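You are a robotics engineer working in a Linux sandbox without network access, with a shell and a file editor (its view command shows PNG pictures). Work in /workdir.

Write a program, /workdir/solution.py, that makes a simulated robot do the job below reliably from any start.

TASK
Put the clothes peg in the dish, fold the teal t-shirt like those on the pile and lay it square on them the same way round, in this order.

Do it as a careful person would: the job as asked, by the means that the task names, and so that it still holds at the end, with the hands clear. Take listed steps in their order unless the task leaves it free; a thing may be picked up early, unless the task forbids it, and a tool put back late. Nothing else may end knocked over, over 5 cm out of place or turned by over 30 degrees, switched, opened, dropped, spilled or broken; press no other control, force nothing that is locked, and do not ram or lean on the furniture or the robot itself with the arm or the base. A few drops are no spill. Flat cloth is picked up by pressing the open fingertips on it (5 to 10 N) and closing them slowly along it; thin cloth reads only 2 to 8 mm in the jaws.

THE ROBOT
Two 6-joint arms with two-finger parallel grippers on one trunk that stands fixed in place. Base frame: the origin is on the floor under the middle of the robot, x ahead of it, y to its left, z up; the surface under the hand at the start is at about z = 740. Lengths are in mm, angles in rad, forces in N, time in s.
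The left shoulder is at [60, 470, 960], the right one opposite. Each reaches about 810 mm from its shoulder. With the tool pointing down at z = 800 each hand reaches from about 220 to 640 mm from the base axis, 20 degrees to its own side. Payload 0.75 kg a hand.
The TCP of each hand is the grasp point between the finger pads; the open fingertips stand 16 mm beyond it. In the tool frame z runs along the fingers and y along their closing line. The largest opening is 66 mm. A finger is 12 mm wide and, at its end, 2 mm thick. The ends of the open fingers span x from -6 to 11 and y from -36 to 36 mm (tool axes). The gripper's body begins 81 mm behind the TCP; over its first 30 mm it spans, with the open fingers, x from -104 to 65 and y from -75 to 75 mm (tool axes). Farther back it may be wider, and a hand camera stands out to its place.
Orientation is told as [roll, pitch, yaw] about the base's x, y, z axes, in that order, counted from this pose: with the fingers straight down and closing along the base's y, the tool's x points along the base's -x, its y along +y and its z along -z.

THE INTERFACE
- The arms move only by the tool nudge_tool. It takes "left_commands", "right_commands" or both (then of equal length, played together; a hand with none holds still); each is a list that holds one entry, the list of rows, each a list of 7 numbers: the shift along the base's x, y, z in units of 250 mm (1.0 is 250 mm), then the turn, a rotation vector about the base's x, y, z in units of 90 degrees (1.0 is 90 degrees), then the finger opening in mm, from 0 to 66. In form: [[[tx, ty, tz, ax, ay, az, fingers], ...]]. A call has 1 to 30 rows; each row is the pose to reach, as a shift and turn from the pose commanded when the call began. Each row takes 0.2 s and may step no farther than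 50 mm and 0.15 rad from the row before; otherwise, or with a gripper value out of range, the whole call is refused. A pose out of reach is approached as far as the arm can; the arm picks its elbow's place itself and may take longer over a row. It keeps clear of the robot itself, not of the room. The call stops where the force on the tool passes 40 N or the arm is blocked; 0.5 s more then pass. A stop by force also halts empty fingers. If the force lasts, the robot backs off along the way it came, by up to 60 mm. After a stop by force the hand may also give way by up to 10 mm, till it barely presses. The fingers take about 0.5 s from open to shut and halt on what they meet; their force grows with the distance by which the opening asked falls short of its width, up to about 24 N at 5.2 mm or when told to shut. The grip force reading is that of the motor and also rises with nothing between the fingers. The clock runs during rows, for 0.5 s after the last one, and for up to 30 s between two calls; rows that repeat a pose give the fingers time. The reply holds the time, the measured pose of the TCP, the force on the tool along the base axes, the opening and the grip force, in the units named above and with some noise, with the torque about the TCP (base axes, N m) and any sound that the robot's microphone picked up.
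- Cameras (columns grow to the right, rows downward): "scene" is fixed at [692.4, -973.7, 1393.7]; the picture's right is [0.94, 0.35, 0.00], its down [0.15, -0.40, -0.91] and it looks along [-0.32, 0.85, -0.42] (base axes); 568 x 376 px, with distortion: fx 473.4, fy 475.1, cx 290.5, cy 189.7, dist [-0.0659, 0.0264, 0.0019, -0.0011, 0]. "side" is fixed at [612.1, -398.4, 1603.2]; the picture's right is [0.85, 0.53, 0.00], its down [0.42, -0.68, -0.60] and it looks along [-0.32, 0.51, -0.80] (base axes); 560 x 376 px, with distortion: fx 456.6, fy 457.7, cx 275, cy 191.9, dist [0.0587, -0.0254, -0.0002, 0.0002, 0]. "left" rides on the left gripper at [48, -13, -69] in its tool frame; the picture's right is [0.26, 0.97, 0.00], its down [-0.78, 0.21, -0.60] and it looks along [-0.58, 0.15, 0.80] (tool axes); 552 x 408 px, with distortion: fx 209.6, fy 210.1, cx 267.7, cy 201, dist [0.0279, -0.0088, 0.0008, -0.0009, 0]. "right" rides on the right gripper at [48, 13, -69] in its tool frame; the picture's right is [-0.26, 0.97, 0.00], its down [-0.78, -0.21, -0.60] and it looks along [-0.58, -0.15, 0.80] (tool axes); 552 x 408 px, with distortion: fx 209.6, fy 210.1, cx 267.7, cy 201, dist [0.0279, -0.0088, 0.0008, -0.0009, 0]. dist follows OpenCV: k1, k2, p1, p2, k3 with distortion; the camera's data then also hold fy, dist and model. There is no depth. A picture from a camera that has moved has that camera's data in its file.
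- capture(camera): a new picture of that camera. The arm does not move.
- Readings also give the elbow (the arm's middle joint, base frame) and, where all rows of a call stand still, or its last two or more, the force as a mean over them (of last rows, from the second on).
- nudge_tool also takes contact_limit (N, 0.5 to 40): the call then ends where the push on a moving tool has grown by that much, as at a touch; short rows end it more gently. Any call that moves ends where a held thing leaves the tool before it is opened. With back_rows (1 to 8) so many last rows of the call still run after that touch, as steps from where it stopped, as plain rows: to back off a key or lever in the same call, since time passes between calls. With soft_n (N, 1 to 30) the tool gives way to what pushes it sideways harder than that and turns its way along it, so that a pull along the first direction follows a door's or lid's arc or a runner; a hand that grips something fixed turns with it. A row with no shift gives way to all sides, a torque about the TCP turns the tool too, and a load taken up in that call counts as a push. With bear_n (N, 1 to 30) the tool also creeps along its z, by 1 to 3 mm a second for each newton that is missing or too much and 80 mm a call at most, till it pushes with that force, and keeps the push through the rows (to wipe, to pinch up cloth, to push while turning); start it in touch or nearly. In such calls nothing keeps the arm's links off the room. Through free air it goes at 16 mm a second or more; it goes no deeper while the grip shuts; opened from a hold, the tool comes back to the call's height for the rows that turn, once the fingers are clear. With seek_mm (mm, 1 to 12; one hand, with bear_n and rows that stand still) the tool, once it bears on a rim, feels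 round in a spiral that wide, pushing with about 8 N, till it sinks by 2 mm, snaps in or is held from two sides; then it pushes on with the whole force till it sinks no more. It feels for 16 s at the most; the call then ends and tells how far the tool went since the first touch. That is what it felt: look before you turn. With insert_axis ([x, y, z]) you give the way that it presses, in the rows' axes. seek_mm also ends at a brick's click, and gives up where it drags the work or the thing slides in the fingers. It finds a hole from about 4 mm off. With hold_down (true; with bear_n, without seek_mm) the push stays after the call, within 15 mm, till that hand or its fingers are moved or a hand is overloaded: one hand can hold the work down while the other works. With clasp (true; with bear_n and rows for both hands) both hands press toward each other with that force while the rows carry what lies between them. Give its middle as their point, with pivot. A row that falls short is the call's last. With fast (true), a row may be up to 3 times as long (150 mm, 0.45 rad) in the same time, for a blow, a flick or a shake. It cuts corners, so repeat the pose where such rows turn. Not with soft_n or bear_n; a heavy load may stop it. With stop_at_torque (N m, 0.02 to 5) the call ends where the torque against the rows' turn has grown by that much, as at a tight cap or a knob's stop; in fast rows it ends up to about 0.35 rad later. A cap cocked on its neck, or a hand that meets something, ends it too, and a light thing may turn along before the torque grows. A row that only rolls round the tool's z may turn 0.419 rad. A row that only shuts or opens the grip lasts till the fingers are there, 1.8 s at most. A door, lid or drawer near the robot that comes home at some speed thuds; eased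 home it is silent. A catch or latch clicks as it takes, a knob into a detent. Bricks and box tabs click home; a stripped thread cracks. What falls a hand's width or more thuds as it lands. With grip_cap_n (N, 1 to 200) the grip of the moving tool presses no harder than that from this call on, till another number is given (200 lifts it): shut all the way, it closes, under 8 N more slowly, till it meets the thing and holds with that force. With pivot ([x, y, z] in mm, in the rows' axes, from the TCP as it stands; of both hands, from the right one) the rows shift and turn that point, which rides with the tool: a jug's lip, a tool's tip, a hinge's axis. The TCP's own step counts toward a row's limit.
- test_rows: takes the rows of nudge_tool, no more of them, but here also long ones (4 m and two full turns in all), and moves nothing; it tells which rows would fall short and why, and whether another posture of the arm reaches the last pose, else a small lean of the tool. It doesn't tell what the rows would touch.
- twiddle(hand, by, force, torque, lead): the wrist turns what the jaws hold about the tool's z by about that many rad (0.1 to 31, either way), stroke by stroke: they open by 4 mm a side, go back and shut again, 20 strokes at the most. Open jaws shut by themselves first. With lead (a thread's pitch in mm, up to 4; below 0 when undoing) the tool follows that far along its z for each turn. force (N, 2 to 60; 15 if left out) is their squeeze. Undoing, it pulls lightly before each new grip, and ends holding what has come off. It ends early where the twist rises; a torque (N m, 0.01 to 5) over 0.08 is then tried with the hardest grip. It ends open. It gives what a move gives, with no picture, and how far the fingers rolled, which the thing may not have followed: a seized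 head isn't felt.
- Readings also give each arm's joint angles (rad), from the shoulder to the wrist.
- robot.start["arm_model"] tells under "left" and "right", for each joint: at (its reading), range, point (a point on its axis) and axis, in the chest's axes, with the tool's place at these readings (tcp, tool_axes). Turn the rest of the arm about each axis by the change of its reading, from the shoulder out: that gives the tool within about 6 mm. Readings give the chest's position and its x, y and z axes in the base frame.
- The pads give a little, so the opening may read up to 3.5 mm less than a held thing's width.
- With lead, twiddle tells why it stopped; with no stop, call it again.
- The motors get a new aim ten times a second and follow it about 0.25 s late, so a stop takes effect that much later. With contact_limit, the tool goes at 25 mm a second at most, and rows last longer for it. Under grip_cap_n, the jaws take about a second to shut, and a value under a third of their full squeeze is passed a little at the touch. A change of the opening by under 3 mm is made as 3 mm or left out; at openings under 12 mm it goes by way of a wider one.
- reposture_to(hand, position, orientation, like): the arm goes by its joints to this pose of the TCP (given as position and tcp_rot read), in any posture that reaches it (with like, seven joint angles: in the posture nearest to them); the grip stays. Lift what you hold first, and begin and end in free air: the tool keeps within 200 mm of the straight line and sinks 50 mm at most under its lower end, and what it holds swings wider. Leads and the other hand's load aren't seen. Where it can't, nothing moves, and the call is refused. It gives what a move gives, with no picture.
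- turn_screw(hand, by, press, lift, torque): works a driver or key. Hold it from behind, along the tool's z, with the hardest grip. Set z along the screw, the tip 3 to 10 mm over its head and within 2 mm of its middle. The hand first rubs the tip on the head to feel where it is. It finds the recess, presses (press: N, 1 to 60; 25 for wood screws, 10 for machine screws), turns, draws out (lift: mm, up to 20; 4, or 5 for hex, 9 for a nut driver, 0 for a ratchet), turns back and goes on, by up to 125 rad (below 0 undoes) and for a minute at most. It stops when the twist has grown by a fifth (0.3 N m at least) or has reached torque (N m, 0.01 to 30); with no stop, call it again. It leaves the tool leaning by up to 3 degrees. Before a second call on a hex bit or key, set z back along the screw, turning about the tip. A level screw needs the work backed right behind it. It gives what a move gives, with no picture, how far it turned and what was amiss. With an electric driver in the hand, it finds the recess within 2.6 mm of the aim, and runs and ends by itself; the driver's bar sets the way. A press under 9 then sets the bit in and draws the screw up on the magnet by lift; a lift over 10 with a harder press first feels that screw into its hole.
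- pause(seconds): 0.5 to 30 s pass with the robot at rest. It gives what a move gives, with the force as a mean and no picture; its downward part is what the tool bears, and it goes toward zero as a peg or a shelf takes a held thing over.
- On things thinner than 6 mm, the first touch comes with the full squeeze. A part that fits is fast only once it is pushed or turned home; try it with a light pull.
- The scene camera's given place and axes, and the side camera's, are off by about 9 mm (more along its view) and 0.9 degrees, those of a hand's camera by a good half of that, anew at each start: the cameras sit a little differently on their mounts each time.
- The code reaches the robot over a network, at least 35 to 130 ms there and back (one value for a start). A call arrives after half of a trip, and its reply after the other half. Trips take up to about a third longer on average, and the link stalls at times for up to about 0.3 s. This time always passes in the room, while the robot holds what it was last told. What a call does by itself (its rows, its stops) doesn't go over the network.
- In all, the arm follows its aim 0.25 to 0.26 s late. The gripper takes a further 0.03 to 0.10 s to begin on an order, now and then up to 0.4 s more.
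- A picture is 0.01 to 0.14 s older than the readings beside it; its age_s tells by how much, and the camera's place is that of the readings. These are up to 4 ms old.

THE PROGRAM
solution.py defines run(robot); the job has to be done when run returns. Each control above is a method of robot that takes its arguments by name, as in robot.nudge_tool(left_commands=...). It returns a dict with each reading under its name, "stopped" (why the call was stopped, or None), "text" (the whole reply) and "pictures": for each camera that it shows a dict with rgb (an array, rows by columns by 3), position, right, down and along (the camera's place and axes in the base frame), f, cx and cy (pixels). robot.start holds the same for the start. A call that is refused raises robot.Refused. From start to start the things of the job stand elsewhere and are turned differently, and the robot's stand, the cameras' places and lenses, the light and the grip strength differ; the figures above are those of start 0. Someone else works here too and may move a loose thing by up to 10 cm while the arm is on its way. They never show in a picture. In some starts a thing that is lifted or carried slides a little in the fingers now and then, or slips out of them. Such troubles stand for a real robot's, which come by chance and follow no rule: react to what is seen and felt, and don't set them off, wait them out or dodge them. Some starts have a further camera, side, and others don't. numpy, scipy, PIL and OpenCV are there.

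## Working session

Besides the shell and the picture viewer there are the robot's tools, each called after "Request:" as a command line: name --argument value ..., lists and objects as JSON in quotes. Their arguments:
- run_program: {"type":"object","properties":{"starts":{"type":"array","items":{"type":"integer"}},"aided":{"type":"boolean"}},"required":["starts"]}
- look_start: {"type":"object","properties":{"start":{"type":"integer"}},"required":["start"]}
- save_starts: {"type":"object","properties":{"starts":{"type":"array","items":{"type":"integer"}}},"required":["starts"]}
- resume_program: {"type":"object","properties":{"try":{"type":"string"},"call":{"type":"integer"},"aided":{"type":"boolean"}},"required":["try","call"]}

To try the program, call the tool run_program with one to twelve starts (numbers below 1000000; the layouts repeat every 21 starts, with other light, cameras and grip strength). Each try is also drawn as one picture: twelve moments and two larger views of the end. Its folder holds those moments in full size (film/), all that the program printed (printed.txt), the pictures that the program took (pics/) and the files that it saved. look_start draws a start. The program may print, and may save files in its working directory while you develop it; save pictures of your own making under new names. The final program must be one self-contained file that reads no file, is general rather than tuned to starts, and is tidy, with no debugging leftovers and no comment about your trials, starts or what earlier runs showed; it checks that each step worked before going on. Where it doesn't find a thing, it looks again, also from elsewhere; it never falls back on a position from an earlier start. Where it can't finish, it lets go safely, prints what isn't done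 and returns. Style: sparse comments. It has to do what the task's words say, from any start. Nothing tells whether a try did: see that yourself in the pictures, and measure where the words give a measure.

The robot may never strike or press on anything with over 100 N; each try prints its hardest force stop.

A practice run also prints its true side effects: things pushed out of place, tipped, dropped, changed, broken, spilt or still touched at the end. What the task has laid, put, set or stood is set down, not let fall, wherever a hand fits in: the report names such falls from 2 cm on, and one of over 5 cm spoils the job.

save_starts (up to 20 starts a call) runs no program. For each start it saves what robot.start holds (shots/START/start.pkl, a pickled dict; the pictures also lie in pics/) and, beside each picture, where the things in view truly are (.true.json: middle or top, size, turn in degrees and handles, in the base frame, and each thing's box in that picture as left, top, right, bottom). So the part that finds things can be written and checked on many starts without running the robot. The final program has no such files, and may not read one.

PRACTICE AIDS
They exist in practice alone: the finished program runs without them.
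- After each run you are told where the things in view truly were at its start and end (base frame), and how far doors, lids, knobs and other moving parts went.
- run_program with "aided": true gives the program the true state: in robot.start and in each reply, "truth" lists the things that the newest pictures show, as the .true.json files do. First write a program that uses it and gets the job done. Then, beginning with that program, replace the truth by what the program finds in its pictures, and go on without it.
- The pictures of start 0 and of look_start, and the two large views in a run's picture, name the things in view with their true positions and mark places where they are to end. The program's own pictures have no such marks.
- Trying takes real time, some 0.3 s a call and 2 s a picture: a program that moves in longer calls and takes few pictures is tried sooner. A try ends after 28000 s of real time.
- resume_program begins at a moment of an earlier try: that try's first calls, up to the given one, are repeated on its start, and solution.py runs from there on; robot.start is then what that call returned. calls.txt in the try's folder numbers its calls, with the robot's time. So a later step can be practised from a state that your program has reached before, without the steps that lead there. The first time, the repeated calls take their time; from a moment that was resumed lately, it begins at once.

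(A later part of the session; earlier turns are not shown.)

Request:
resume_program --try "011_start43" --call 72 --aided true

```text
start 43: the program ran to its end; ended at 143 s after 14 calls; force stops 0; side effects: class pile was pushed out of place; picture: runs/013_start43/film.png
truly, at the start (base frame, mm): clothes peg middle [304.0, -147.0, 748.0], turned 124.0 degrees; class dish top [495.0, 460.0, 745.0], turned -90.0 degrees; teal t-shirt middle [418.0, 90.0, 742.0], its own corners (two of the hem, then the upper outer ends) [[187.0, 257.0, 742.0], [187.0, -76.0, 742.0], [533.0, -162.0, 743.0], [533.0, 342.0, 743.0]], the middle of its top edge [621.0, 90.0, 742.0], 100% lying open; folded teal t-shirt middle [309.0, 442.0, 771.0], turned -86.0 degrees; folded teal t-shirt middle [310.0, 447.0, 750.0], turned -89.0 degrees; dish middle [495.0, 460.0, 755.0], turned -90.0 degrees
truly, at the end (base frame, mm): clothes peg middle [491.0, 451.0, 753.0], turned 88.0 degrees; class dish top [496.0, 460.0, 745.0], turned -89.0 degrees; teal t-shirt middle [304.0, 216.0, 793.0], its own corners (two of the hem, then the upper outer ends) [[409.0, 269.0, 791.0], [392.0, 120.0, 743.0], [395.0, 225.0, 788.0], [330.0, 168.0, 792.0]], the middle of its top edge [403.0, 233.0, 789.0], 29% lying open; folded teal t-shirt middle [304.0, 220.0, 771.0], turned -97.0 degrees; folded teal t-shirt middle [305.0, 244.0, 750.0], turned -97.0 degrees; napkin middle [390.0, -330.0, 755.0], its own corners [[386.0, -238.0, 741.0], [346.0, -324.0, 741.0], [385.0, -487.0, 741.0], [519.0, -301.0, 741.0]], 31% lying open; flavour card middle [205.0, -410.0, 773.0], turned -90.0 degrees; iced petit four middle [227.0, -530.0, 764.0], turned -96.0 degrees;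 iced petit four middle [227.0, -607.0, 763.0], turned -92.0 degrees; dish middle [496.0, 460.0, 755.0], turned -89.0 degrees; sample plate middle [227.0, -645.0, 743.0], turned -90.0 degrees; iced petit four middle [227.0, -684.0, 763.0], turned -86.0 degrees
truly, parts that move: door lever turns from 0 (shut) to 40 (open) degrees: -0 at the start, -0 to -0 on the way, -0 at the end
```

Request:
resume_program --try "011_start43" --call 72 --aided true

```text
start 43: the program ran to its end; ended at 143 s after 14 calls; force stops 0; side effects: class pile was pushed out of place; picture: runs/014_start43/film.png
truly, at the start (base frame, mm): clothes peg middle [304.0, -147.0, 748.0], turned 124.0 degrees; class dish top [495.0, 460.0, 745.0], turned -90.0 degrees; teal t-shirt middle [418.0, 90.0, 742.0], its own corners (two of the hem, then the upper outer ends) [[187.0, 257.0, 742.0], [187.0, -76.0, 742.0], [533.0, -162.0, 743.0], [533.0, 342.0, 743.0]], the middle of its top edge [621.0, 90.0, 742.0], 100% lying open; folded teal t-shirt middle [309.0, 442.0, 771.0], turned -86.0 degrees; folded teal t-shirt middle [310.0, 447.0, 750.0], turned -89.0 degrees; dish middle [495.0, 460.0, 755.0], turned -90.0 degrees
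truly, at the end (base frame, mm): clothes peg middle [491.0, 451.0, 753.0], turned 88.0 degrees; class dish top [496.0, 460.0, 745.0], turned -89.0 degrees; teal t-shirt middle [302.0, 217.0, 796.0], its own corners (two of the hem, then the upper outer ends) [[407.0, 264.0, 788.0], [383.0, 118.0, 778.0], [393.0, 220.0, 788.0], [331.0, 171.0, 801.0]], the middle of its top edge [400.0, 224.0, 789.0], 28% lying open; folded teal t-shirt middle [304.0, 220.0, 771.0], turned -97.0 degrees; folded teal t-shirt middle [305.0, 244.0, 750.0], turned -97.0 degrees; napkin middle [390.0, -330.0, 755.0], its own corners [[386.0, -238.0, 741.0], [346.0, -324.0, 741.0], [385.0, -487.0, 741.0], [519.0, -301.0, 741.0]], 31% lying open; flavour card middle [205.0, -410.0, 773.0], turned -90.0 degrees; iced petit four middle [227.0, -530.0, 764.0], turned -96.0 degrees; iced petit four middle [227.0, -607.0, 763.0], turned -92.0 degrees; dish middle [496.0, 460.0, 755.0], turned -89.0 degrees; sample plate middle [227.0, -645.0, 743.0], turned -90.0 degrees; iced petit four middle [227.0, -684.0, 763.0], turned -86.0 degrees
truly, parts that move: door lever turns from 0 (shut) to 40 (open) degrees: -0 at the start, -0 to -0 on the way, -0 at the end
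```

Request:
resume_program --try "011_start43" --call 72 --aided true

```text
start 43: the program ran to its end; ended at 142 s after 14 calls; force stops 0; side effects: class pile was pushed out of place; picture: runs/015_start43/film.png
truly, at the start (base frame, mm): clothes peg middle [304.0, -147.0, 748.0], turned 124.0 degrees; class dish top [495.0, 460.0, 745.0], turned -90.0 degrees; teal t-shirt middle [418.0, 90.0, 742.0], its own corners (two of the hem, then the upper outer ends) [[187.0, 257.0, 742.0], [187.0, -76.0, 742.0], [533.0, -162.0, 743.0], [533.0, 342.0, 743.0]], the middle of its top edge [621.0, 90.0, 742.0], 100% lying open; folded teal t-shirt middle [309.0, 442.0, 771.0], turned -86.0 degrees; folded teal t-shirt middle [310.0, 447.0, 750.0], turned -89.0 degrees; dish middle [495.0, 460.0, 755.0], turned -90.0 degrees
truly, at the end (base frame, mm): clothes peg middle [491.0, 451.0, 753.0], turned 88.0 degrees; class dish top [496.0, 460.0, 745.0], turned -89.0 degrees; teal t-shirt middle [301.0, 216.0, 792.0], its own corners (two of the hem, then the upper outer ends) [[407.0, 266.0, 790.0], [400.0, 113.0, 742.0], [392.0, 217.0, 788.0], [323.0, 171.0, 791.0]], the middle of its top edge [400.0, 234.0, 789.0], 29% lying open; folded teal t-shirt middle [304.0, 220.0, 771.0], turned -97.0 degrees; folded teal t-shirt middle [305.0, 244.0, 750.0], turned -97.0 degrees; napkin middle [390.0, -330.0, 755.0], its own corners [[386.0, -238.0, 741.0], [346.0, -324.0, 741.0], [385.0, -487.0, 741.0], [519.0, -301.0, 741.0]], 31% lying open; flavour card middle [205.0, -410.0, 773.0], turned -90.0 degrees; iced petit four middle [227.0, -530.0, 764.0], turned -96.0 degrees; iced petit four middle [227.0, -607.0, 763.0], turned -92.0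 degrees; dish middle [496.0, 460.0, 755.0], turned -89.0 degrees; sample plate middle [227.0, -645.0, 743.0], turned -90.0 degrees; iced petit four middle [227.0, -684.0, 763.0], turned -86.0 degrees
truly, parts that move: door lever turns from 0 (shut) to 40 (open) degrees: -0 at the start, -0 to -0 on the way, -0 at the end
```

```bash
cd /workdir && ls && wc -l c_*.py && cat build.py && cat c_geo.py && cat c_arm.py
```

```text
__pycache__
base.py
build.py
c_arm.py
c_geo.py
c_job.py
c_vis.py
c_vis2.py
crop.py
dev.py
exp7.py
geo.py
gt.py
lib.py
map.npy
mk.py
mont.py
per.py
pics
rp.py
runs
shots
solution.py
start0
t1.py
t2.py
t3.py
t4.py
tv.py
v
vis.py
x1.py
  221 c_arm.py
   66 c_geo.py
  324 c_job.py
  257 c_vis.py
   82 c_vis2.py
  950 total
import sys,re
src=''.join(open(f).read() for f in ('c_geo.py','c_vis.py','c_vis2.py','c_arm.py','c_job.py'))
if len(sys.argv)>1:
    src=''.join(l for l in src.splitlines(True) if not l.rstrip().endswith('# dev'))
    assert 'dev.' not in src
else:
    src=src.replace('import cv2\n','import sys; sys.path.insert(0,"/workdir"); import dev  # dev\nimport cv2\n',1)
open('solution.py','w').write(src); compile(src,'s','exec'); print(len(src.splitlines()),'lines')
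"""Peg into the dish, then fold the t-shirt and lay it on the pile."""
import re

import cv2
import numpy as np
from scipy.optimize import least_squares, minimize
from scipy.spatial.transform import Rotation

PI = np.pi
HANDS = ("left", "right")
SIDE = {"left": 1, "right": -1}
TABLE = 740.0
OPEN = 66.0
TIP = np.array([2.5, 0.0, 16.0])
DOWN = np.diag([-1.0, 1.0, -1.0])


def vec(*a):
    return np.array(a, float)


def unit(v):
    return v / np.linalg.norm(v)


def heading(a):
    return vec(np.cos(a), np.sin(a), 0)


def turn(*v):
    return Rotation.from_rotvec(np.ravel(v)).as_matrix()


def rotvec(R):
    return Rotation.from_matrix(R).as_rotvec()


def wrap(a, period=2 * PI):
    return (a + period / 2) % period - period / 2


def at(p, height):
    return vec(p[0], p[1], TABLE + height)


def place(pose, u, v, height=0.0):
    """Base-frame point at (u, v) of a thing that lies at pose (x, y, yaw)."""
    return at(pose, height) + heading(pose[2]) * u + heading(pose[2] + PI / 2) * v


def local(pose, p):
    c, s = np.cos(pose[2]), np.sin(pose[2])
    return (np.asarray(p)[..., :2] - pose[:2]) @ np.array([[c, -s], [s, c]])


def mirrored(half):
    return np.array(half + [(u, -v) for u, v in half[::-1] if v], float)


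# Outlines in mm: u runs toward the collar, v to the left.
SHIRT = mirrored([(0, 166), (261, 166), (249, 206), (338, 260), (408, 142), (448, 54), (438, 30), (434, 0)])
PILE = mirrored([(-110, 72), (-100, 89), (89, 90), (108, 53), (98, 30), (94, 0)])
DISH = mirrored([(-75, 35), (75, 35)])
PILE_HEIGHT = 38.0




# -------------------------------------------------------------------- arms

class Trouble(Exception):
    pass


def tool(yaw, lean=0.0):
    """Tool axes with the fingers leaning toward the heading yaw and closing across it."""
    return turn(0, 0, yaw) @ turn(0, -lean, 0) @ DOWN


def yaw_of(R):
    return np.arctan2(-R[0, 1], R[1, 1])


def other(hand):
    return HANDS[hand == "left"]


def from_shoulder(hand, p):
    return np.asarray(p) - (60, 470 * SIDE[hand], 960)


def bearing(hand, p):
    d = from_shoulder(hand, p)
    return np.arctan2(d[1], d[0])


def lean_and_yaw(hand, p, R):
    """R as a tilt and a yaw; the yaw is counted so that the wrist never turns through its stop."""
    axis = np.cross((0, 0, -1), R[:, 2])
    tilt = axis / np.sinc(np.arccos(np.clip(-R[2, 2], -1, 1)) / PI)
    yaw = rotvec(turn(-tilt) @ R @ DOWN)[2]
    return *tilt, bearing(hand, p) + wrap(yaw - bearing(hand, p))


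def slack(hand, tip, R):
    """How far the wrist stays inside the arm's reach."""
    w = from_shoulder(hand, tip - R @ (TIP + (0, 0, 200)))
    r = np.hypot(w[0], w[1])
    low = 300 - np.hypot(r - 302.4, w[2] - 46.3) if w[2] < 90 and r > 302 else np.inf
    return min(600 - np.linalg.norm(w), low)


def within_reach(hand, tip, R):
    """R, leaned away from the shoulder as far as the reach asks."""
    if slack(hand, tip, R) >= 11:
        return R
    axis = unit(np.cross(R[:, 2], from_shoulder(hand, tip)))
    for angle in np.arange(0, 1.6, 0.005):
        if not slack(hand, tip, turn(axis * angle) @ R) < min(11, slack(hand, tip, turn(axis * (angle + 0.05)) @ R)):
            break
    return turn(axis * angle) @ R


def level_grip(hand, p, yaw, lean=0.0):
    """Tool axes near (yaw, lean) that reach p with both fingertips on the table."""
    options = [(d, a) for d in np.arange(-1.52, 1.53, 0.04) for a in np.arange(-0.66, 0.67, 0.02)]
    for d, a in sorted(options, key=lambda o: 2 * o[0] ** 2 + (o[1] - lean) ** 2):
        if slack(hand, at(p, -8), tool(yaw + d, a)) >= 16:
            return tool(yaw + d, a)
    raise Trouble(f"the {hand} hand cannot reach [{p[0]:.0f}, {p[1]:.0f}]")


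def rows_needed(start, end):
    (a, A, _), (b, B, _) = start, end
    return int(max(np.linalg.norm(rotvec(B @ A.T)) / 0.147, np.linalg.norm(b - B @ TIP - a + A @ TIP) / 49)) + 1


def between(start, end, f):
    (a, A, ga), (b, B, gb) = start, end
    return a + (b - a) * f, turn(rotvec(B @ A.T) * f) @ A, ga + (gb - ga) * f


class Arms:
    """Both arms, moved by their fingertips. A pose is (tip, axes, opening); None keeps a part as it is."""

    def __init__(self, robot):
        self.robot, self.last = robot, robot.start
        self.twist = {h: np.eye(3) for h in HANDS}
        self.mount = {h: None for h in HANDS}
        self.command = {h: self.reading(h) for h in HANDS}
        self.opening = {h: OPEN if self.gap(h) > 8 else 0.0 for h in HANDS}

    def reading(self, hand):
        R = Rotation.from_euler("xyz", self.last[hand + "_tcp_rot"]).as_matrix() @ DOWN
        return vec(*self.last[hand + "_position"]), R

    def tip(self, hand):
        tcp, R = self.reading(hand)
        return tcp + R @ self.twist[hand] @ TIP

    def aim(self, hand):
        return self.command[hand][0] + self.axes(hand) @ TIP

    def axes(self, hand):
        return self.command[hand][1] @ self.twist[hand]

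    def gap(self, hand):
        return self.last[hand + "_finger_gap"]

    def play(self, paths):
        """Runs rows of poses; False if the robot ended them early."""
        count = max(map(len, paths.values()))
        for first in range(0, count, 30):
            commands, ends = {}, {}
            for hand, path in paths.items():
                tcp0, R0 = self.command[hand]
                rows, ends[hand] = [], []
                for tip, R, opening in (path + path[-1:] * count)[first:min(first + 30, count)]:
                    tcp, R = tip - R @ TIP, R @ self.twist[hand].T
                    ends[hand].append((tcp, R))
                    rows.append(np.r_[(tcp - tcp0) / 250, rotvec(R @ R0.T) / (PI / 2), opening].tolist())
                commands[hand + "_commands"] = [rows]
            self.last = self.robot.nudge_tool(**commands)
            short = re.findall(r"(left|right) hand out of reach.*?row (\d+).*?short by ([\d.]+) mm", self.last["text"])
            last_row = min([int(row) for _, row, _ in short] + [len(rows)]) - 1
            for hand in paths:
                self.command[hand] = self.reading(hand) if self.last["stopped"] else ends[hand][last_row]
                self.opening[hand] = commands[hand + "_commands"][0][last_row][-1]
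            for hand, _, miss in short:
                (tcp, R), asked = self.reading(hand), self.command[hand][0]
                away = tcp + (0, 0, 8) - asked
                self.command[hand] = asked + away * min(1, float(miss) / np.linalg.norm(away)), R
            dev.log(self, paths)  # dev
            if short or self.last["stopped"]:
                return False
        return True

    def move(self, ways, step=45.0):
        """Straight lines through each hand's poses, in step with each other."""
        paths = {h: [(self.aim(h), self.axes(h), self.opening[h])] for h in ways}
        here = {h: paths[h][0] for h in ways}
        for poses in zip(*ways.values()):
            there = {h: [old if new is None else new for new, old in zip(pose, here[h])] for h, pose in zip(ways, poses)}
            ends = {h: [np.r_[p, g, lean_and_yaw(h, p, R)] for p, R, g in (here[h], there[h])] for h in ways}
            n = int(max(max(np.linalg.norm(b[:3] - a[:3]) / step, np.linalg.norm(b[4:] - a[4:]) / 0.14)
                        for a, b in ends.values())) + 1
            for f in np.arange(1, n + 1) / n:
                row = {h: a + (b - a) * f for h, (a, b) in ends.items()}
                row = {h: (q[:3], within_reach(h, q[:3], turn(q[4:7]) @ tool(q[7])), q[3]) for h, q in row.items()}
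                parts = max(rows_needed(paths[h][-1], row[h]) for h in ways)
                for h in ways:
                    paths[h] += [between(paths[h][-1], row[h], k / parts) for k in range(1, parts + 1)]
            here = there
        return self.play({h: paths[h][1:] for h in ways})

    def shift(self, shifts, opening=None):
        return self.move({h: [(self.aim(h) + d, None, opening)] for h, d in shifts.items()})

    def go(self, hand, *poses, step=45.0):
        return self.move({hand: list(poses)}, step)

    def settle(self, targets):
        """Makes up for what the soft joints fall short."""
        return self.shift({h: np.clip(p - self.tip(h), -20, 20) for h, p in targets.items()})

    def press(self, heights, force):
        """Lowers the fingertips onto surfaces at about these heights till they bear on them."""
        drops = {h: self.tip(h)[2] - TABLE - height + 2 for h, height in heights.items()}
        for _ in range(4):
            self.move({h: [(self.aim(h) - (0, 0, d), None, None)] for h, d in drops.items()}, 15)
            push = {h: self.last[h + "_ft_force"][2] for h in drops}
            drops = {h: force + 3 - f for h, f in push.items() if f < force and self.aim(h)[2] > TABLE + heights[h] - 24}
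            if not drops:
                break

    def picture(self, data, hand, grain):
        pic = Picture(data, hand)
        if self.gap(hand) > 63:
            if self.mount[hand] is None:
                self.mount[hand] = mount_shift(pic)
            pic.mask_fingers(np.zeros(3) if self.mount[hand] is None else self.mount[hand])
        pic.correct(pic.tool @ self.twist[hand] @ pic.tool.T, np.zeros(3) if self.mount[hand] is None else self.mount[hand])
        w = grain_turn(pic) if grain else None
        if w is not None:
            pic.correct(turn(w[0], 0, w[1]), np.zeros(3))
            if pic.tool[2, 2] < -0.7:
                self.twist[hand] = self.twist[hand] @ turn(0, 0, vec(w[0], 0, w[1]) @ pic.tool[:, 2])
        dev.note("look", hand, w if w is None else np.degrees(w), "twist", np.degrees(rotvec(self.twist[hand])[2]), self.mount[hand])  # dev
        return pic

    def look(self, hand, grain=False):
        reply = self.robot.capture(camera=hand)
        pic = self.picture(reply["pictures"][hand], hand, grain)
        dev.seen(reply, pic)  # dev
        return pic

    def overview(self, hand, p, yaw=None, distance=340.0, lean=-0.25, ahead=0.3):
        """A picture of p from above, with the fingers out of the way."""
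        R = tool(SIDE[hand] * PI / 2 if yaw is None else yaw, lean)
        tip = at(p, 0) + R @ (TIP - camera_mount(hand)[0] - distance * unit(vec(-ahead, 0.05 * SIDE[hand], 1)))
        self.rise(hand, 170)
        self.go(hand, (tip, R, OPEN))
        return self.look(hand, grain=True)

    def rise(self, hand, height):
        if self.aim(hand)[2] < TABLE + height - 20:
            self.go(hand, (at(self.aim(hand), height), None, None))

    def park(self, hand):
        if SIDE[hand] * self.aim(hand)[1] < 290 or self.aim(hand)[2] < TABLE + 170:
            self.rise(hand, 130)
            self.go(hand, (vec(330, 330 * SIDE[hand], TABLE + 240), tool(0), OPEN))

    def pinch(self, grips, height=3.0):
        """Pinches up cloth at (point, axes) for each hand; gives the fingertips' places of those that hold it."""
        self.move({h: [(at(p, height + 55), R, PINCH), (at(p, height + 15), R, PINCH)] for h, (p, R) in grips.items()}, 25)
        self.press({h: height for h in grips}, 9)
        touched = {h: at(self.tip(h), 0) for h in grips}
        closing = [*np.arange(PINCH - 5, 2, -5), 0, 0, 0]
        if not self.play({h: [(self.aim(h) - (0, 0, 0.7 * (i % 2)), self.axes(h), g) for i, g in enumerate(closing)]
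                          for h in grips}):
            self.shift({h: (0, 0, -5) for h in grips}, 0)
        self.move({h: [(at(self.aim(h), height + 42), None, 0)] for h in grips}, 25)
        return {h: p for h, p in touched.items() if self.gap(h) > 2.2}

    def let_go(self, hands, opening=30.0, lift=70.0):
        self.move({h: [(self.aim(h) + (0, 0, z), None, opening) for z in (1, 2, 3, lift)] for h in hands}, 25)
```

```bash
cd /workdir && cat c_job.py
```

```text
# --------------------------------------------------------------------- job

PINCH = 48.0
SHOULDER_AT = vec(612, 178, 0.3)
STRIP_AT = vec(438, 28, 0.2)
FOLD = 216.0


def fixed_pictures(robot):
    pics = []
    for camera in ("scene", "side"):
        if camera == "scene" or "side" in robot.start["pictures"]:
            pics.append(Picture(robot.capture(camera=camera)["pictures"][camera]))
            dev.N[0] += 1  # dev
    return pics


class Job:
    def __init__(self, robot):
        self.robot, self.arms = robot, Arms(robot)

    def survey(self):
        arms = self.arms
        pics = [arms.picture(p, name, True) if name in HANDS else Picture(p)
                for name, p in self.robot.start["pictures"].items()]
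        yaws = np.arange(-0.5, 0.51, 0.1)
        self.shirt = search(pics, "teal", SHIRT, 2, yaws)
        self.pile = search(pics, "teal", PILE, 25, yaws, [(self.shirt, SHIRT)])
        self.dish = search(pics, "dish", DISH, 20, np.arange(0, PI, 0.2))
        self.peg = find_peg(next(p for p in pics if p.hand == "right"), vec(380, -150), 260)
        dev.note("survey", self.shirt, self.pile, self.dish, self.peg)  # dev

    # ---- the peg

    def locate_peg(self, near):
        """Looks near a point first, then all over the table."""
        spots = [vec(330, -170), vec(480, -220), vec(340, 100), vec(560, 80), vec(360, 330), vec(560, 400)]
        for spot in ([] if near is None else [near]) + spots:
            hand = "left" if spot[1] > -40 else "right"
            self.arms.park(other(hand))
            pic = self.arms.overview(hand, spot, yaw=0.0, distance=350, lean=0.0)
            peg = find_peg(pic, spot, 260)
            if peg is not None:
                return peg
        raise Trouble("the peg is nowhere to be seen")

    def peg_grip(self, hand, peg):
        ahead = 0.0 if hand == "right" else bearing(hand, at(peg, 0))
        return level_grip(hand, peg, ahead + wrap(peg[2] - ahead, PI))

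    def peg_hand(self, peg):
        def awkwardness(hand):
            try:
                return abs(heading(peg[2]) @ self.peg_grip(hand, peg)[:, 1])
            except Trouble:
                return 2

        return "left" if awkwardness("left") <= max(0.2, awkwardness("right")) else "right"

    def pick_peg(self, hand, peg):
        """Gives the height at which the fingertips met the table under it, or None."""
        arms, R = self.arms, self.peg_grip(hand, peg)
        arms.go(hand, (at(peg, 55), R, 40), (at(peg, 22), R, 40), step=25)
        arms.press({hand: 0}, 5)
        floor = arms.tip(hand)[2] - TABLE
        arms.shift({hand: (0, 0, 5)})
        arms.go(hand, *[(None, None, g) for g in (28, 20, 12, 4, 4)])
        if arms.go(hand, (at(arms.aim(hand), 45), None, 4), step=25) and arms.gap(hand) > 8:
            return floor
        arms.shift({hand: (0, 0, 0)}, 40)

    def set_peg(self, hand, height):
        arms = self.arms
        arms.press({hand: height}, 5)
        arms.go(hand, (None, None, 20), (None, None, 27), (None, None, 27))
        arms.go(hand, (at(arms.aim(hand), 90), None, None), step=30)

    def relay_peg(self, floor):
        """The right hand cannot reach the dish, so it sets the peg down for the left one."""
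        spot = place(self.shirt, 70, -232)
        spot[0] = max(spot[0], 285)
        yaw, now = bearing("left", spot), yaw_of(self.arms.axes("right"))
        if self.arms.go("right", (at(spot, 35), tool(now + wrap(yaw - now, PI)), None), step=30):
            self.set_peg("right", floor)
        return vec(*self.arms.tip("right")[:2], yaw)

    def see_dish(self):
        """Finds the dish from beside it, where the held peg does not hide it."""
        for height in (150, 150, 260, 150, 260, 150):
            dish = vec(*self.dish[:2], wrap(self.dish[2] + PI / 2, PI) - PI / 2)
            if not self.arms.go("left", (place(dish, 0, 85, height), tool(dish[2]), None), step=35):
                return None
            pics = [self.arms.look("left")]
            rough = search(pics, "dish", DISH, 20, np.arange(-PI, 0, 0.1))
            seen = None if rough is None else fit(pics[0], "dish", DISH, [5, 30], rough, 15)
            dev.note("dish", dish, rough, seen)  # dev
            if rough is None:
                rough = search(pics + fixed_pictures(self.robot), "dish", DISH, 20, np.arange(-PI, 0, 0.1))
            self.dish = next(d for d in (seen, rough, dish) if d is not None)
            if seen is not None and height < 200 and np.linalg.norm(seen[:2] - dish[:2]) < 35:
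                return seen
        raise Trouble("the dish is not to be seen")

    def deliver_peg(self, floor):
        arms, R = self.arms, self.arms.axes("left")
        way = unit(at(self.dish, 0) - at(arms.tip("left"), 0))
        if arms.go("left", (at(self.dish, 55) - 170 * way, None, None), step=35) and self.see_dish() is not None:
            R = turn(0, 0, self.dish[2] - yaw_of(R)) @ R
            if arms.go("left", (at(self.dish, 100), R, None), (at(self.dish, 42), R, None), step=25):
                self.set_peg("left", floor + 5)
        return vec(*arms.tip("left")[:2], yaw_of(arms.axes("left")))

    def put_peg_in_dish(self):
        arms = self.arms
        peg = self.locate_peg(None) if self.peg is None else self.peg
        for _ in range(14):
            hand = self.peg_hand(peg)
            R = self.peg_grip(hand, peg)
            arms.park(other(hand))
            arms.rise(hand, 90)
            arms.go(hand, (at(peg, 95) - 20 * heading(yaw_of(R)), R, OPEN))
            pic = arms.look(hand)
            seen = find_peg(pic, peg, 130)
            dev.note("peg", hand, peg, seen, pic.score)  # dev
            if seen is None:
                peg = self.locate_peg(peg)
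                continue
            if (np.abs(local(self.dish, seen)) < (35, 24)).all():
                return
            stayed = np.linalg.norm(seen[:2] - peg[:2]) < 35 and abs(wrap(seen[2] - peg[2], PI)) < 0.4
            peg = seen
            floor = self.pick_peg(hand, peg) if stayed else None
            if floor is not None:
                peg = self.deliver_peg(floor) if hand == "left" else self.relay_peg(floor)
        raise Trouble("the peg would not go into the dish")

    # ---- the shirt

    def take_cloth(self, plans, height=3.0):
        """Each plan looks and gives (point, axes); hands whose pinch fails try again."""
        arms, held = self.arms, {}
        for attempt in range(4):
            grips = {h: plan(attempt) for h, plan in plans.items() if h not in held}
            held.update(arms.pinch(grips, height))
            missed = [h for h in grips if h not in held]
            dev.note("pinched", held, missed)  # dev
            if not missed:
                return held
            arms.move({h: [(at(arms.aim(h), height + 8), None, None)] for h in missed})
            arms.let_go(missed)
        raise Trouble("the cloth could not be pinched up")

    def shirt_plan(self, hand, u, v, look=True):
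        def plan(attempt):
            p = place(self.shirt, u, v)
            R = level_grip(hand, p, self.shirt[2])
            self.arms.rise(hand, 80)
            self.arms.go(hand, (at(p, 80) - 15 * heading(self.shirt[2]), R, OPEN))
            if look:
                seen = fit(self.arms.look(hand), "teal", SHIRT, [3], self.shirt, 25, (p, 150))
                dev.note("shirt at", hand, p, seen if seen is None else (place(seen, u, v), seen[2]))  # dev
                if seen is not None:
                    p = place(seen, u, v)
            return p, level_grip(hand, p, self.shirt[2])
        return plan

    def fold_sides(self):
        arms = self.arms
        pic = arms.overview("left", place(self.shirt, 240, 30), distance=380)
        self.shirt = fit(pic, "teal", SHIRT, [3], self.shirt)
        self.emblem = Emblem(pic, self.shirt, (170, 370), 4)
        dev.note("shirt", self.shirt)  # dev
        held = self.take_cloth({"left": self.shirt_plan("left", 400, 92), "right": self.shirt_plan("right", 60, -120)})
        swing = SHOULDER_AT[2] - self.shirt[2]
        slide = at(SHOULDER_AT, 0) - held["left"]
        arms.move({h: [(at(held["left"] + f * slide + turn(0, 0, f * swing) @ (held[h] - held["left"]) * 0.98, 14),
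                        turn(0, 0, f * swing) @ arms.axes(h), None) for f in (0, 0.5, 1)] for h in HANDS}, 30)
        arms.let_go(["right"])
        self.shirt = vec(*place(SHOULDER_AT, -400, -92)[:2], SHOULDER_AT[2])
        held = self.take_cloth({"right": self.shirt_plan("right", 32, 92)})
        span = np.linalg.norm((arms.tip("left") - held["right"])[:2])
        dev.note("span", span)  # dev
        span = np.clip(span, 355, 380)

        def lay(*points, step):
            return arms.move({h: [(place(STRIP_AT, SIDE[h] * span / 2, v, z + 3 * (h == "left")), tool(STRIP_AT[2]), None)
                                  for v, z in points] for h in HANDS}, step)

        end = [70, 70, 78, 78][dev.variant() % 4]
        low = [165, 172, 165, 172][dev.variant() % 4]
        lay((70, 80), (70, 250), (72, 365), step=35)
        lay((72, 333), (-100, low), step=25)
        lay((-65, low - 10), (15, 68), (end, 14), step=25)
        arms.let_go(HANDS)
        arms.park("right")
        pic = arms.overview("left", STRIP_AT)
        guess = vec(*place(STRIP_AT, -216, 0)[:2], STRIP_AT[2])
        self.strip = self.emblem.locate(pic, guess, at(STRIP_AT, 0))
        dev.note("strip", guess, self.strip, pic.score)  # dev
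        dev.note("edges", [[edge_of(pic, self.strip, u, s) for u in (30, 120, 212, 300, 390)] for s in (1, -1)])  # dev
        dev.snap(self.robot, "strip")  # dev

    # ---- the pile

    def see_pile(self, guess, height=PILE_HEIGHT):
        pic = self.arms.overview("left", guess, distance=330)
        seen = fit(pic, "teal", PILE, [8, height - 8], guess)
        dev.note("pile", guess, seen)  # dev
        return pic, seen

    def push_pile(self, start, goal, side):
        """Slides the pile with the flat of both open fingers against its left (1) or right (-1) side."""
        arms = self.arms

        def facing(pose, lean):
            return tool(pose[2] - PI / 2, lean)

        behind = place(start, 0, side * 122, 9)
        arms.rise("left", 150)
        arms.go("left", (place(start, 0, side * 30, 190), facing(start, -0.25), OPEN),
                (place(start, 0, side * 105, 140), None, None), (at(behind, 70), None, None))
        pic = arms.look("left")
        arms.go("left", (at(behind, 30), None, None))
        arms.settle({"left": at(behind, 25)})
        sag = (0, 0, arms.aim("left")[2] - arms.tip("left")[2])
        end = place(goal, 0, side * 98, 9)
        arms.go("left", (behind + sag, None, None),
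                (behind + 0.3 * (end - behind) + sag, facing(goal, -0.25), None),
                (end + sag, facing(goal, -0.25 * (side < 0)), None), step=20)
        arms.go("left", (place(goal, 0, side * 125, 20), None, None), (place(goal, 0, side * 125, 150), None, None))

    def bring_pile(self):
        pic, self.home = self.see_pile(self.pile)
        self.pile_emblem = Emblem(pic, self.home, (-104, 60), PILE_HEIGHT)
        x = np.clip(328, self.home[0] - 30, self.home[0] + 30)
        y = next(y for y in range(150, 400, 2) if local(self.strip, (x + 100, y - 94))[1] > 116)
        self.pile = vec(x, y, 0)
        self.push_pile(self.home, self.pile, 1)
        dev.snap(self.robot, "near")  # dev

    def fold_onto_pile(self):
        arms, landing, offset = self.arms, {}, {}
        leans = {"left": 0.3, "right": 0.5}

        def across(hand, pose):
            return tool(pose[2] - SIDE[hand] * PI / 2, leans[hand])

        for hand in HANDS:
            p = place(self.pile, -70, SIDE[hand] * 90, PILE_HEIGHT + 80)
            arms.rise(hand, 150)
            arms.go(hand, (p, across(hand, self.pile), OPEN))
            pic = arms.look(hand)
            landing[hand] = self.pile_emblem.locate(pic, self.pile, place(self.pile, -90, SIDE[hand] * 70), 25)
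            dev.note("landing", hand, self.pile, landing[hand], pic.score)  # dev
            arms.go(hand, (place(self.strip, FOLD, SIDE[hand] * 180, 150), across(hand, self.strip), OPEN))

        def middle_plan(hand):
            def plan(attempt):
                side = SIDE[hand]
                arms.go(hand, (place(self.strip, FOLD, side * 100, 85), across(hand, self.strip), OPEN))
                pic = arms.look(hand)
                seen = self.emblem.locate(pic, self.strip, place(self.strip, FOLD, side * 70))
                edge = edge_of(pic, seen, FOLD, side)
                dev.note("middle", hand, place(seen, FOLD, 0), seen[2], pic.score, edge)  # dev
                offset[hand] = seen, edge
                return place(seen, FOLD, side * (edge - 24)), across(hand, seen)
            return plan

        held = self.take_cloth({h: middle_plan(h) for h in HANDS}, 7)
        centre = (offset["left"][1] - offset["right"][1]) / 2
        uv = {h: local(offset[h][0], held[h]) - (FOLD, centre) for h in HANDS}
        dev.note("uv", uv)  # dev
        self.held, self.landing, self.uv = held, landing, uv
        dev.save(self, "pinched")  # dev

    def lay_on_pile(self):
        arms, held, landing, uv = self.arms, self.held, self.landing, self.uv
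        leans = {"left": 0.3, "right": 0.5}

        def across(hand, pose):
            return tool(pose[2] - SIDE[hand] * PI / 2, leans[hand])

        def over(hand, u, z):
            return place(landing[hand], u + uv[hand][0], uv[hand][1], z)

        arms.move({h: [(at(held[h], 120), None, None), (at(held[h], 240), None, None),
                       (at(0.7 * held[h] + 0.3 * over(h, 160, 0), 270), None, None),
                       (over(h, 160, 270), across(h, landing[h]), None)] for h in HANDS}, 35)
        arms.settle({h: over(h, 160, 215) for h in HANDS})
        dev.snap(self.robot, "hang", ("scene",))  # dev
        arms.move({h: [(over(h, u, z), across(h, landing[h]), None) for u, z in ((110, 200), (20, 150))]
                   for h in HANDS}, 25)
        dev.snap(self.robot, "mid", ("scene",))  # dev
        arms.move({h: [(over(h, u, z), across(h, landing[h]), None) for u, z in ((-50, 95), (-92, 62))]
                   for h in HANDS}, 25)
        arms.settle({h: over(h, -92, 60) for h in HANDS})
        dev.snap(self.robot, "down", ("scene",))  # dev
        arms.let_go(HANDS)
        arms.move({h: [(place(self.pile, 0, SIDE[h] * 200, 200), None, OPEN)] for h in HANDS})
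        arms.park("right")
        pic, seen = self.see_pile(self.pile, 66)
        dev.snap(self.robot, "laid", ("side", "scene"))  # dev
        self.pile = landing["left"]

    def return_pile(self):
        self.push_pile(self.pile, self.home, -1)
        self.see_pile(self.home, 66)
        self.arms.park("left")


def run(robot):
    job = Job(robot)
    try:
        job.survey()
        job.put_peg_in_dish()
        job.fold_sides()
        job.bring_pile()
        job.fold_onto_pile()
        job.lay_on_pile()
    except Exception as trouble:
        import traceback; dev.note(traceback.format_exc())  # dev
        print("Not done:", trouble)
```

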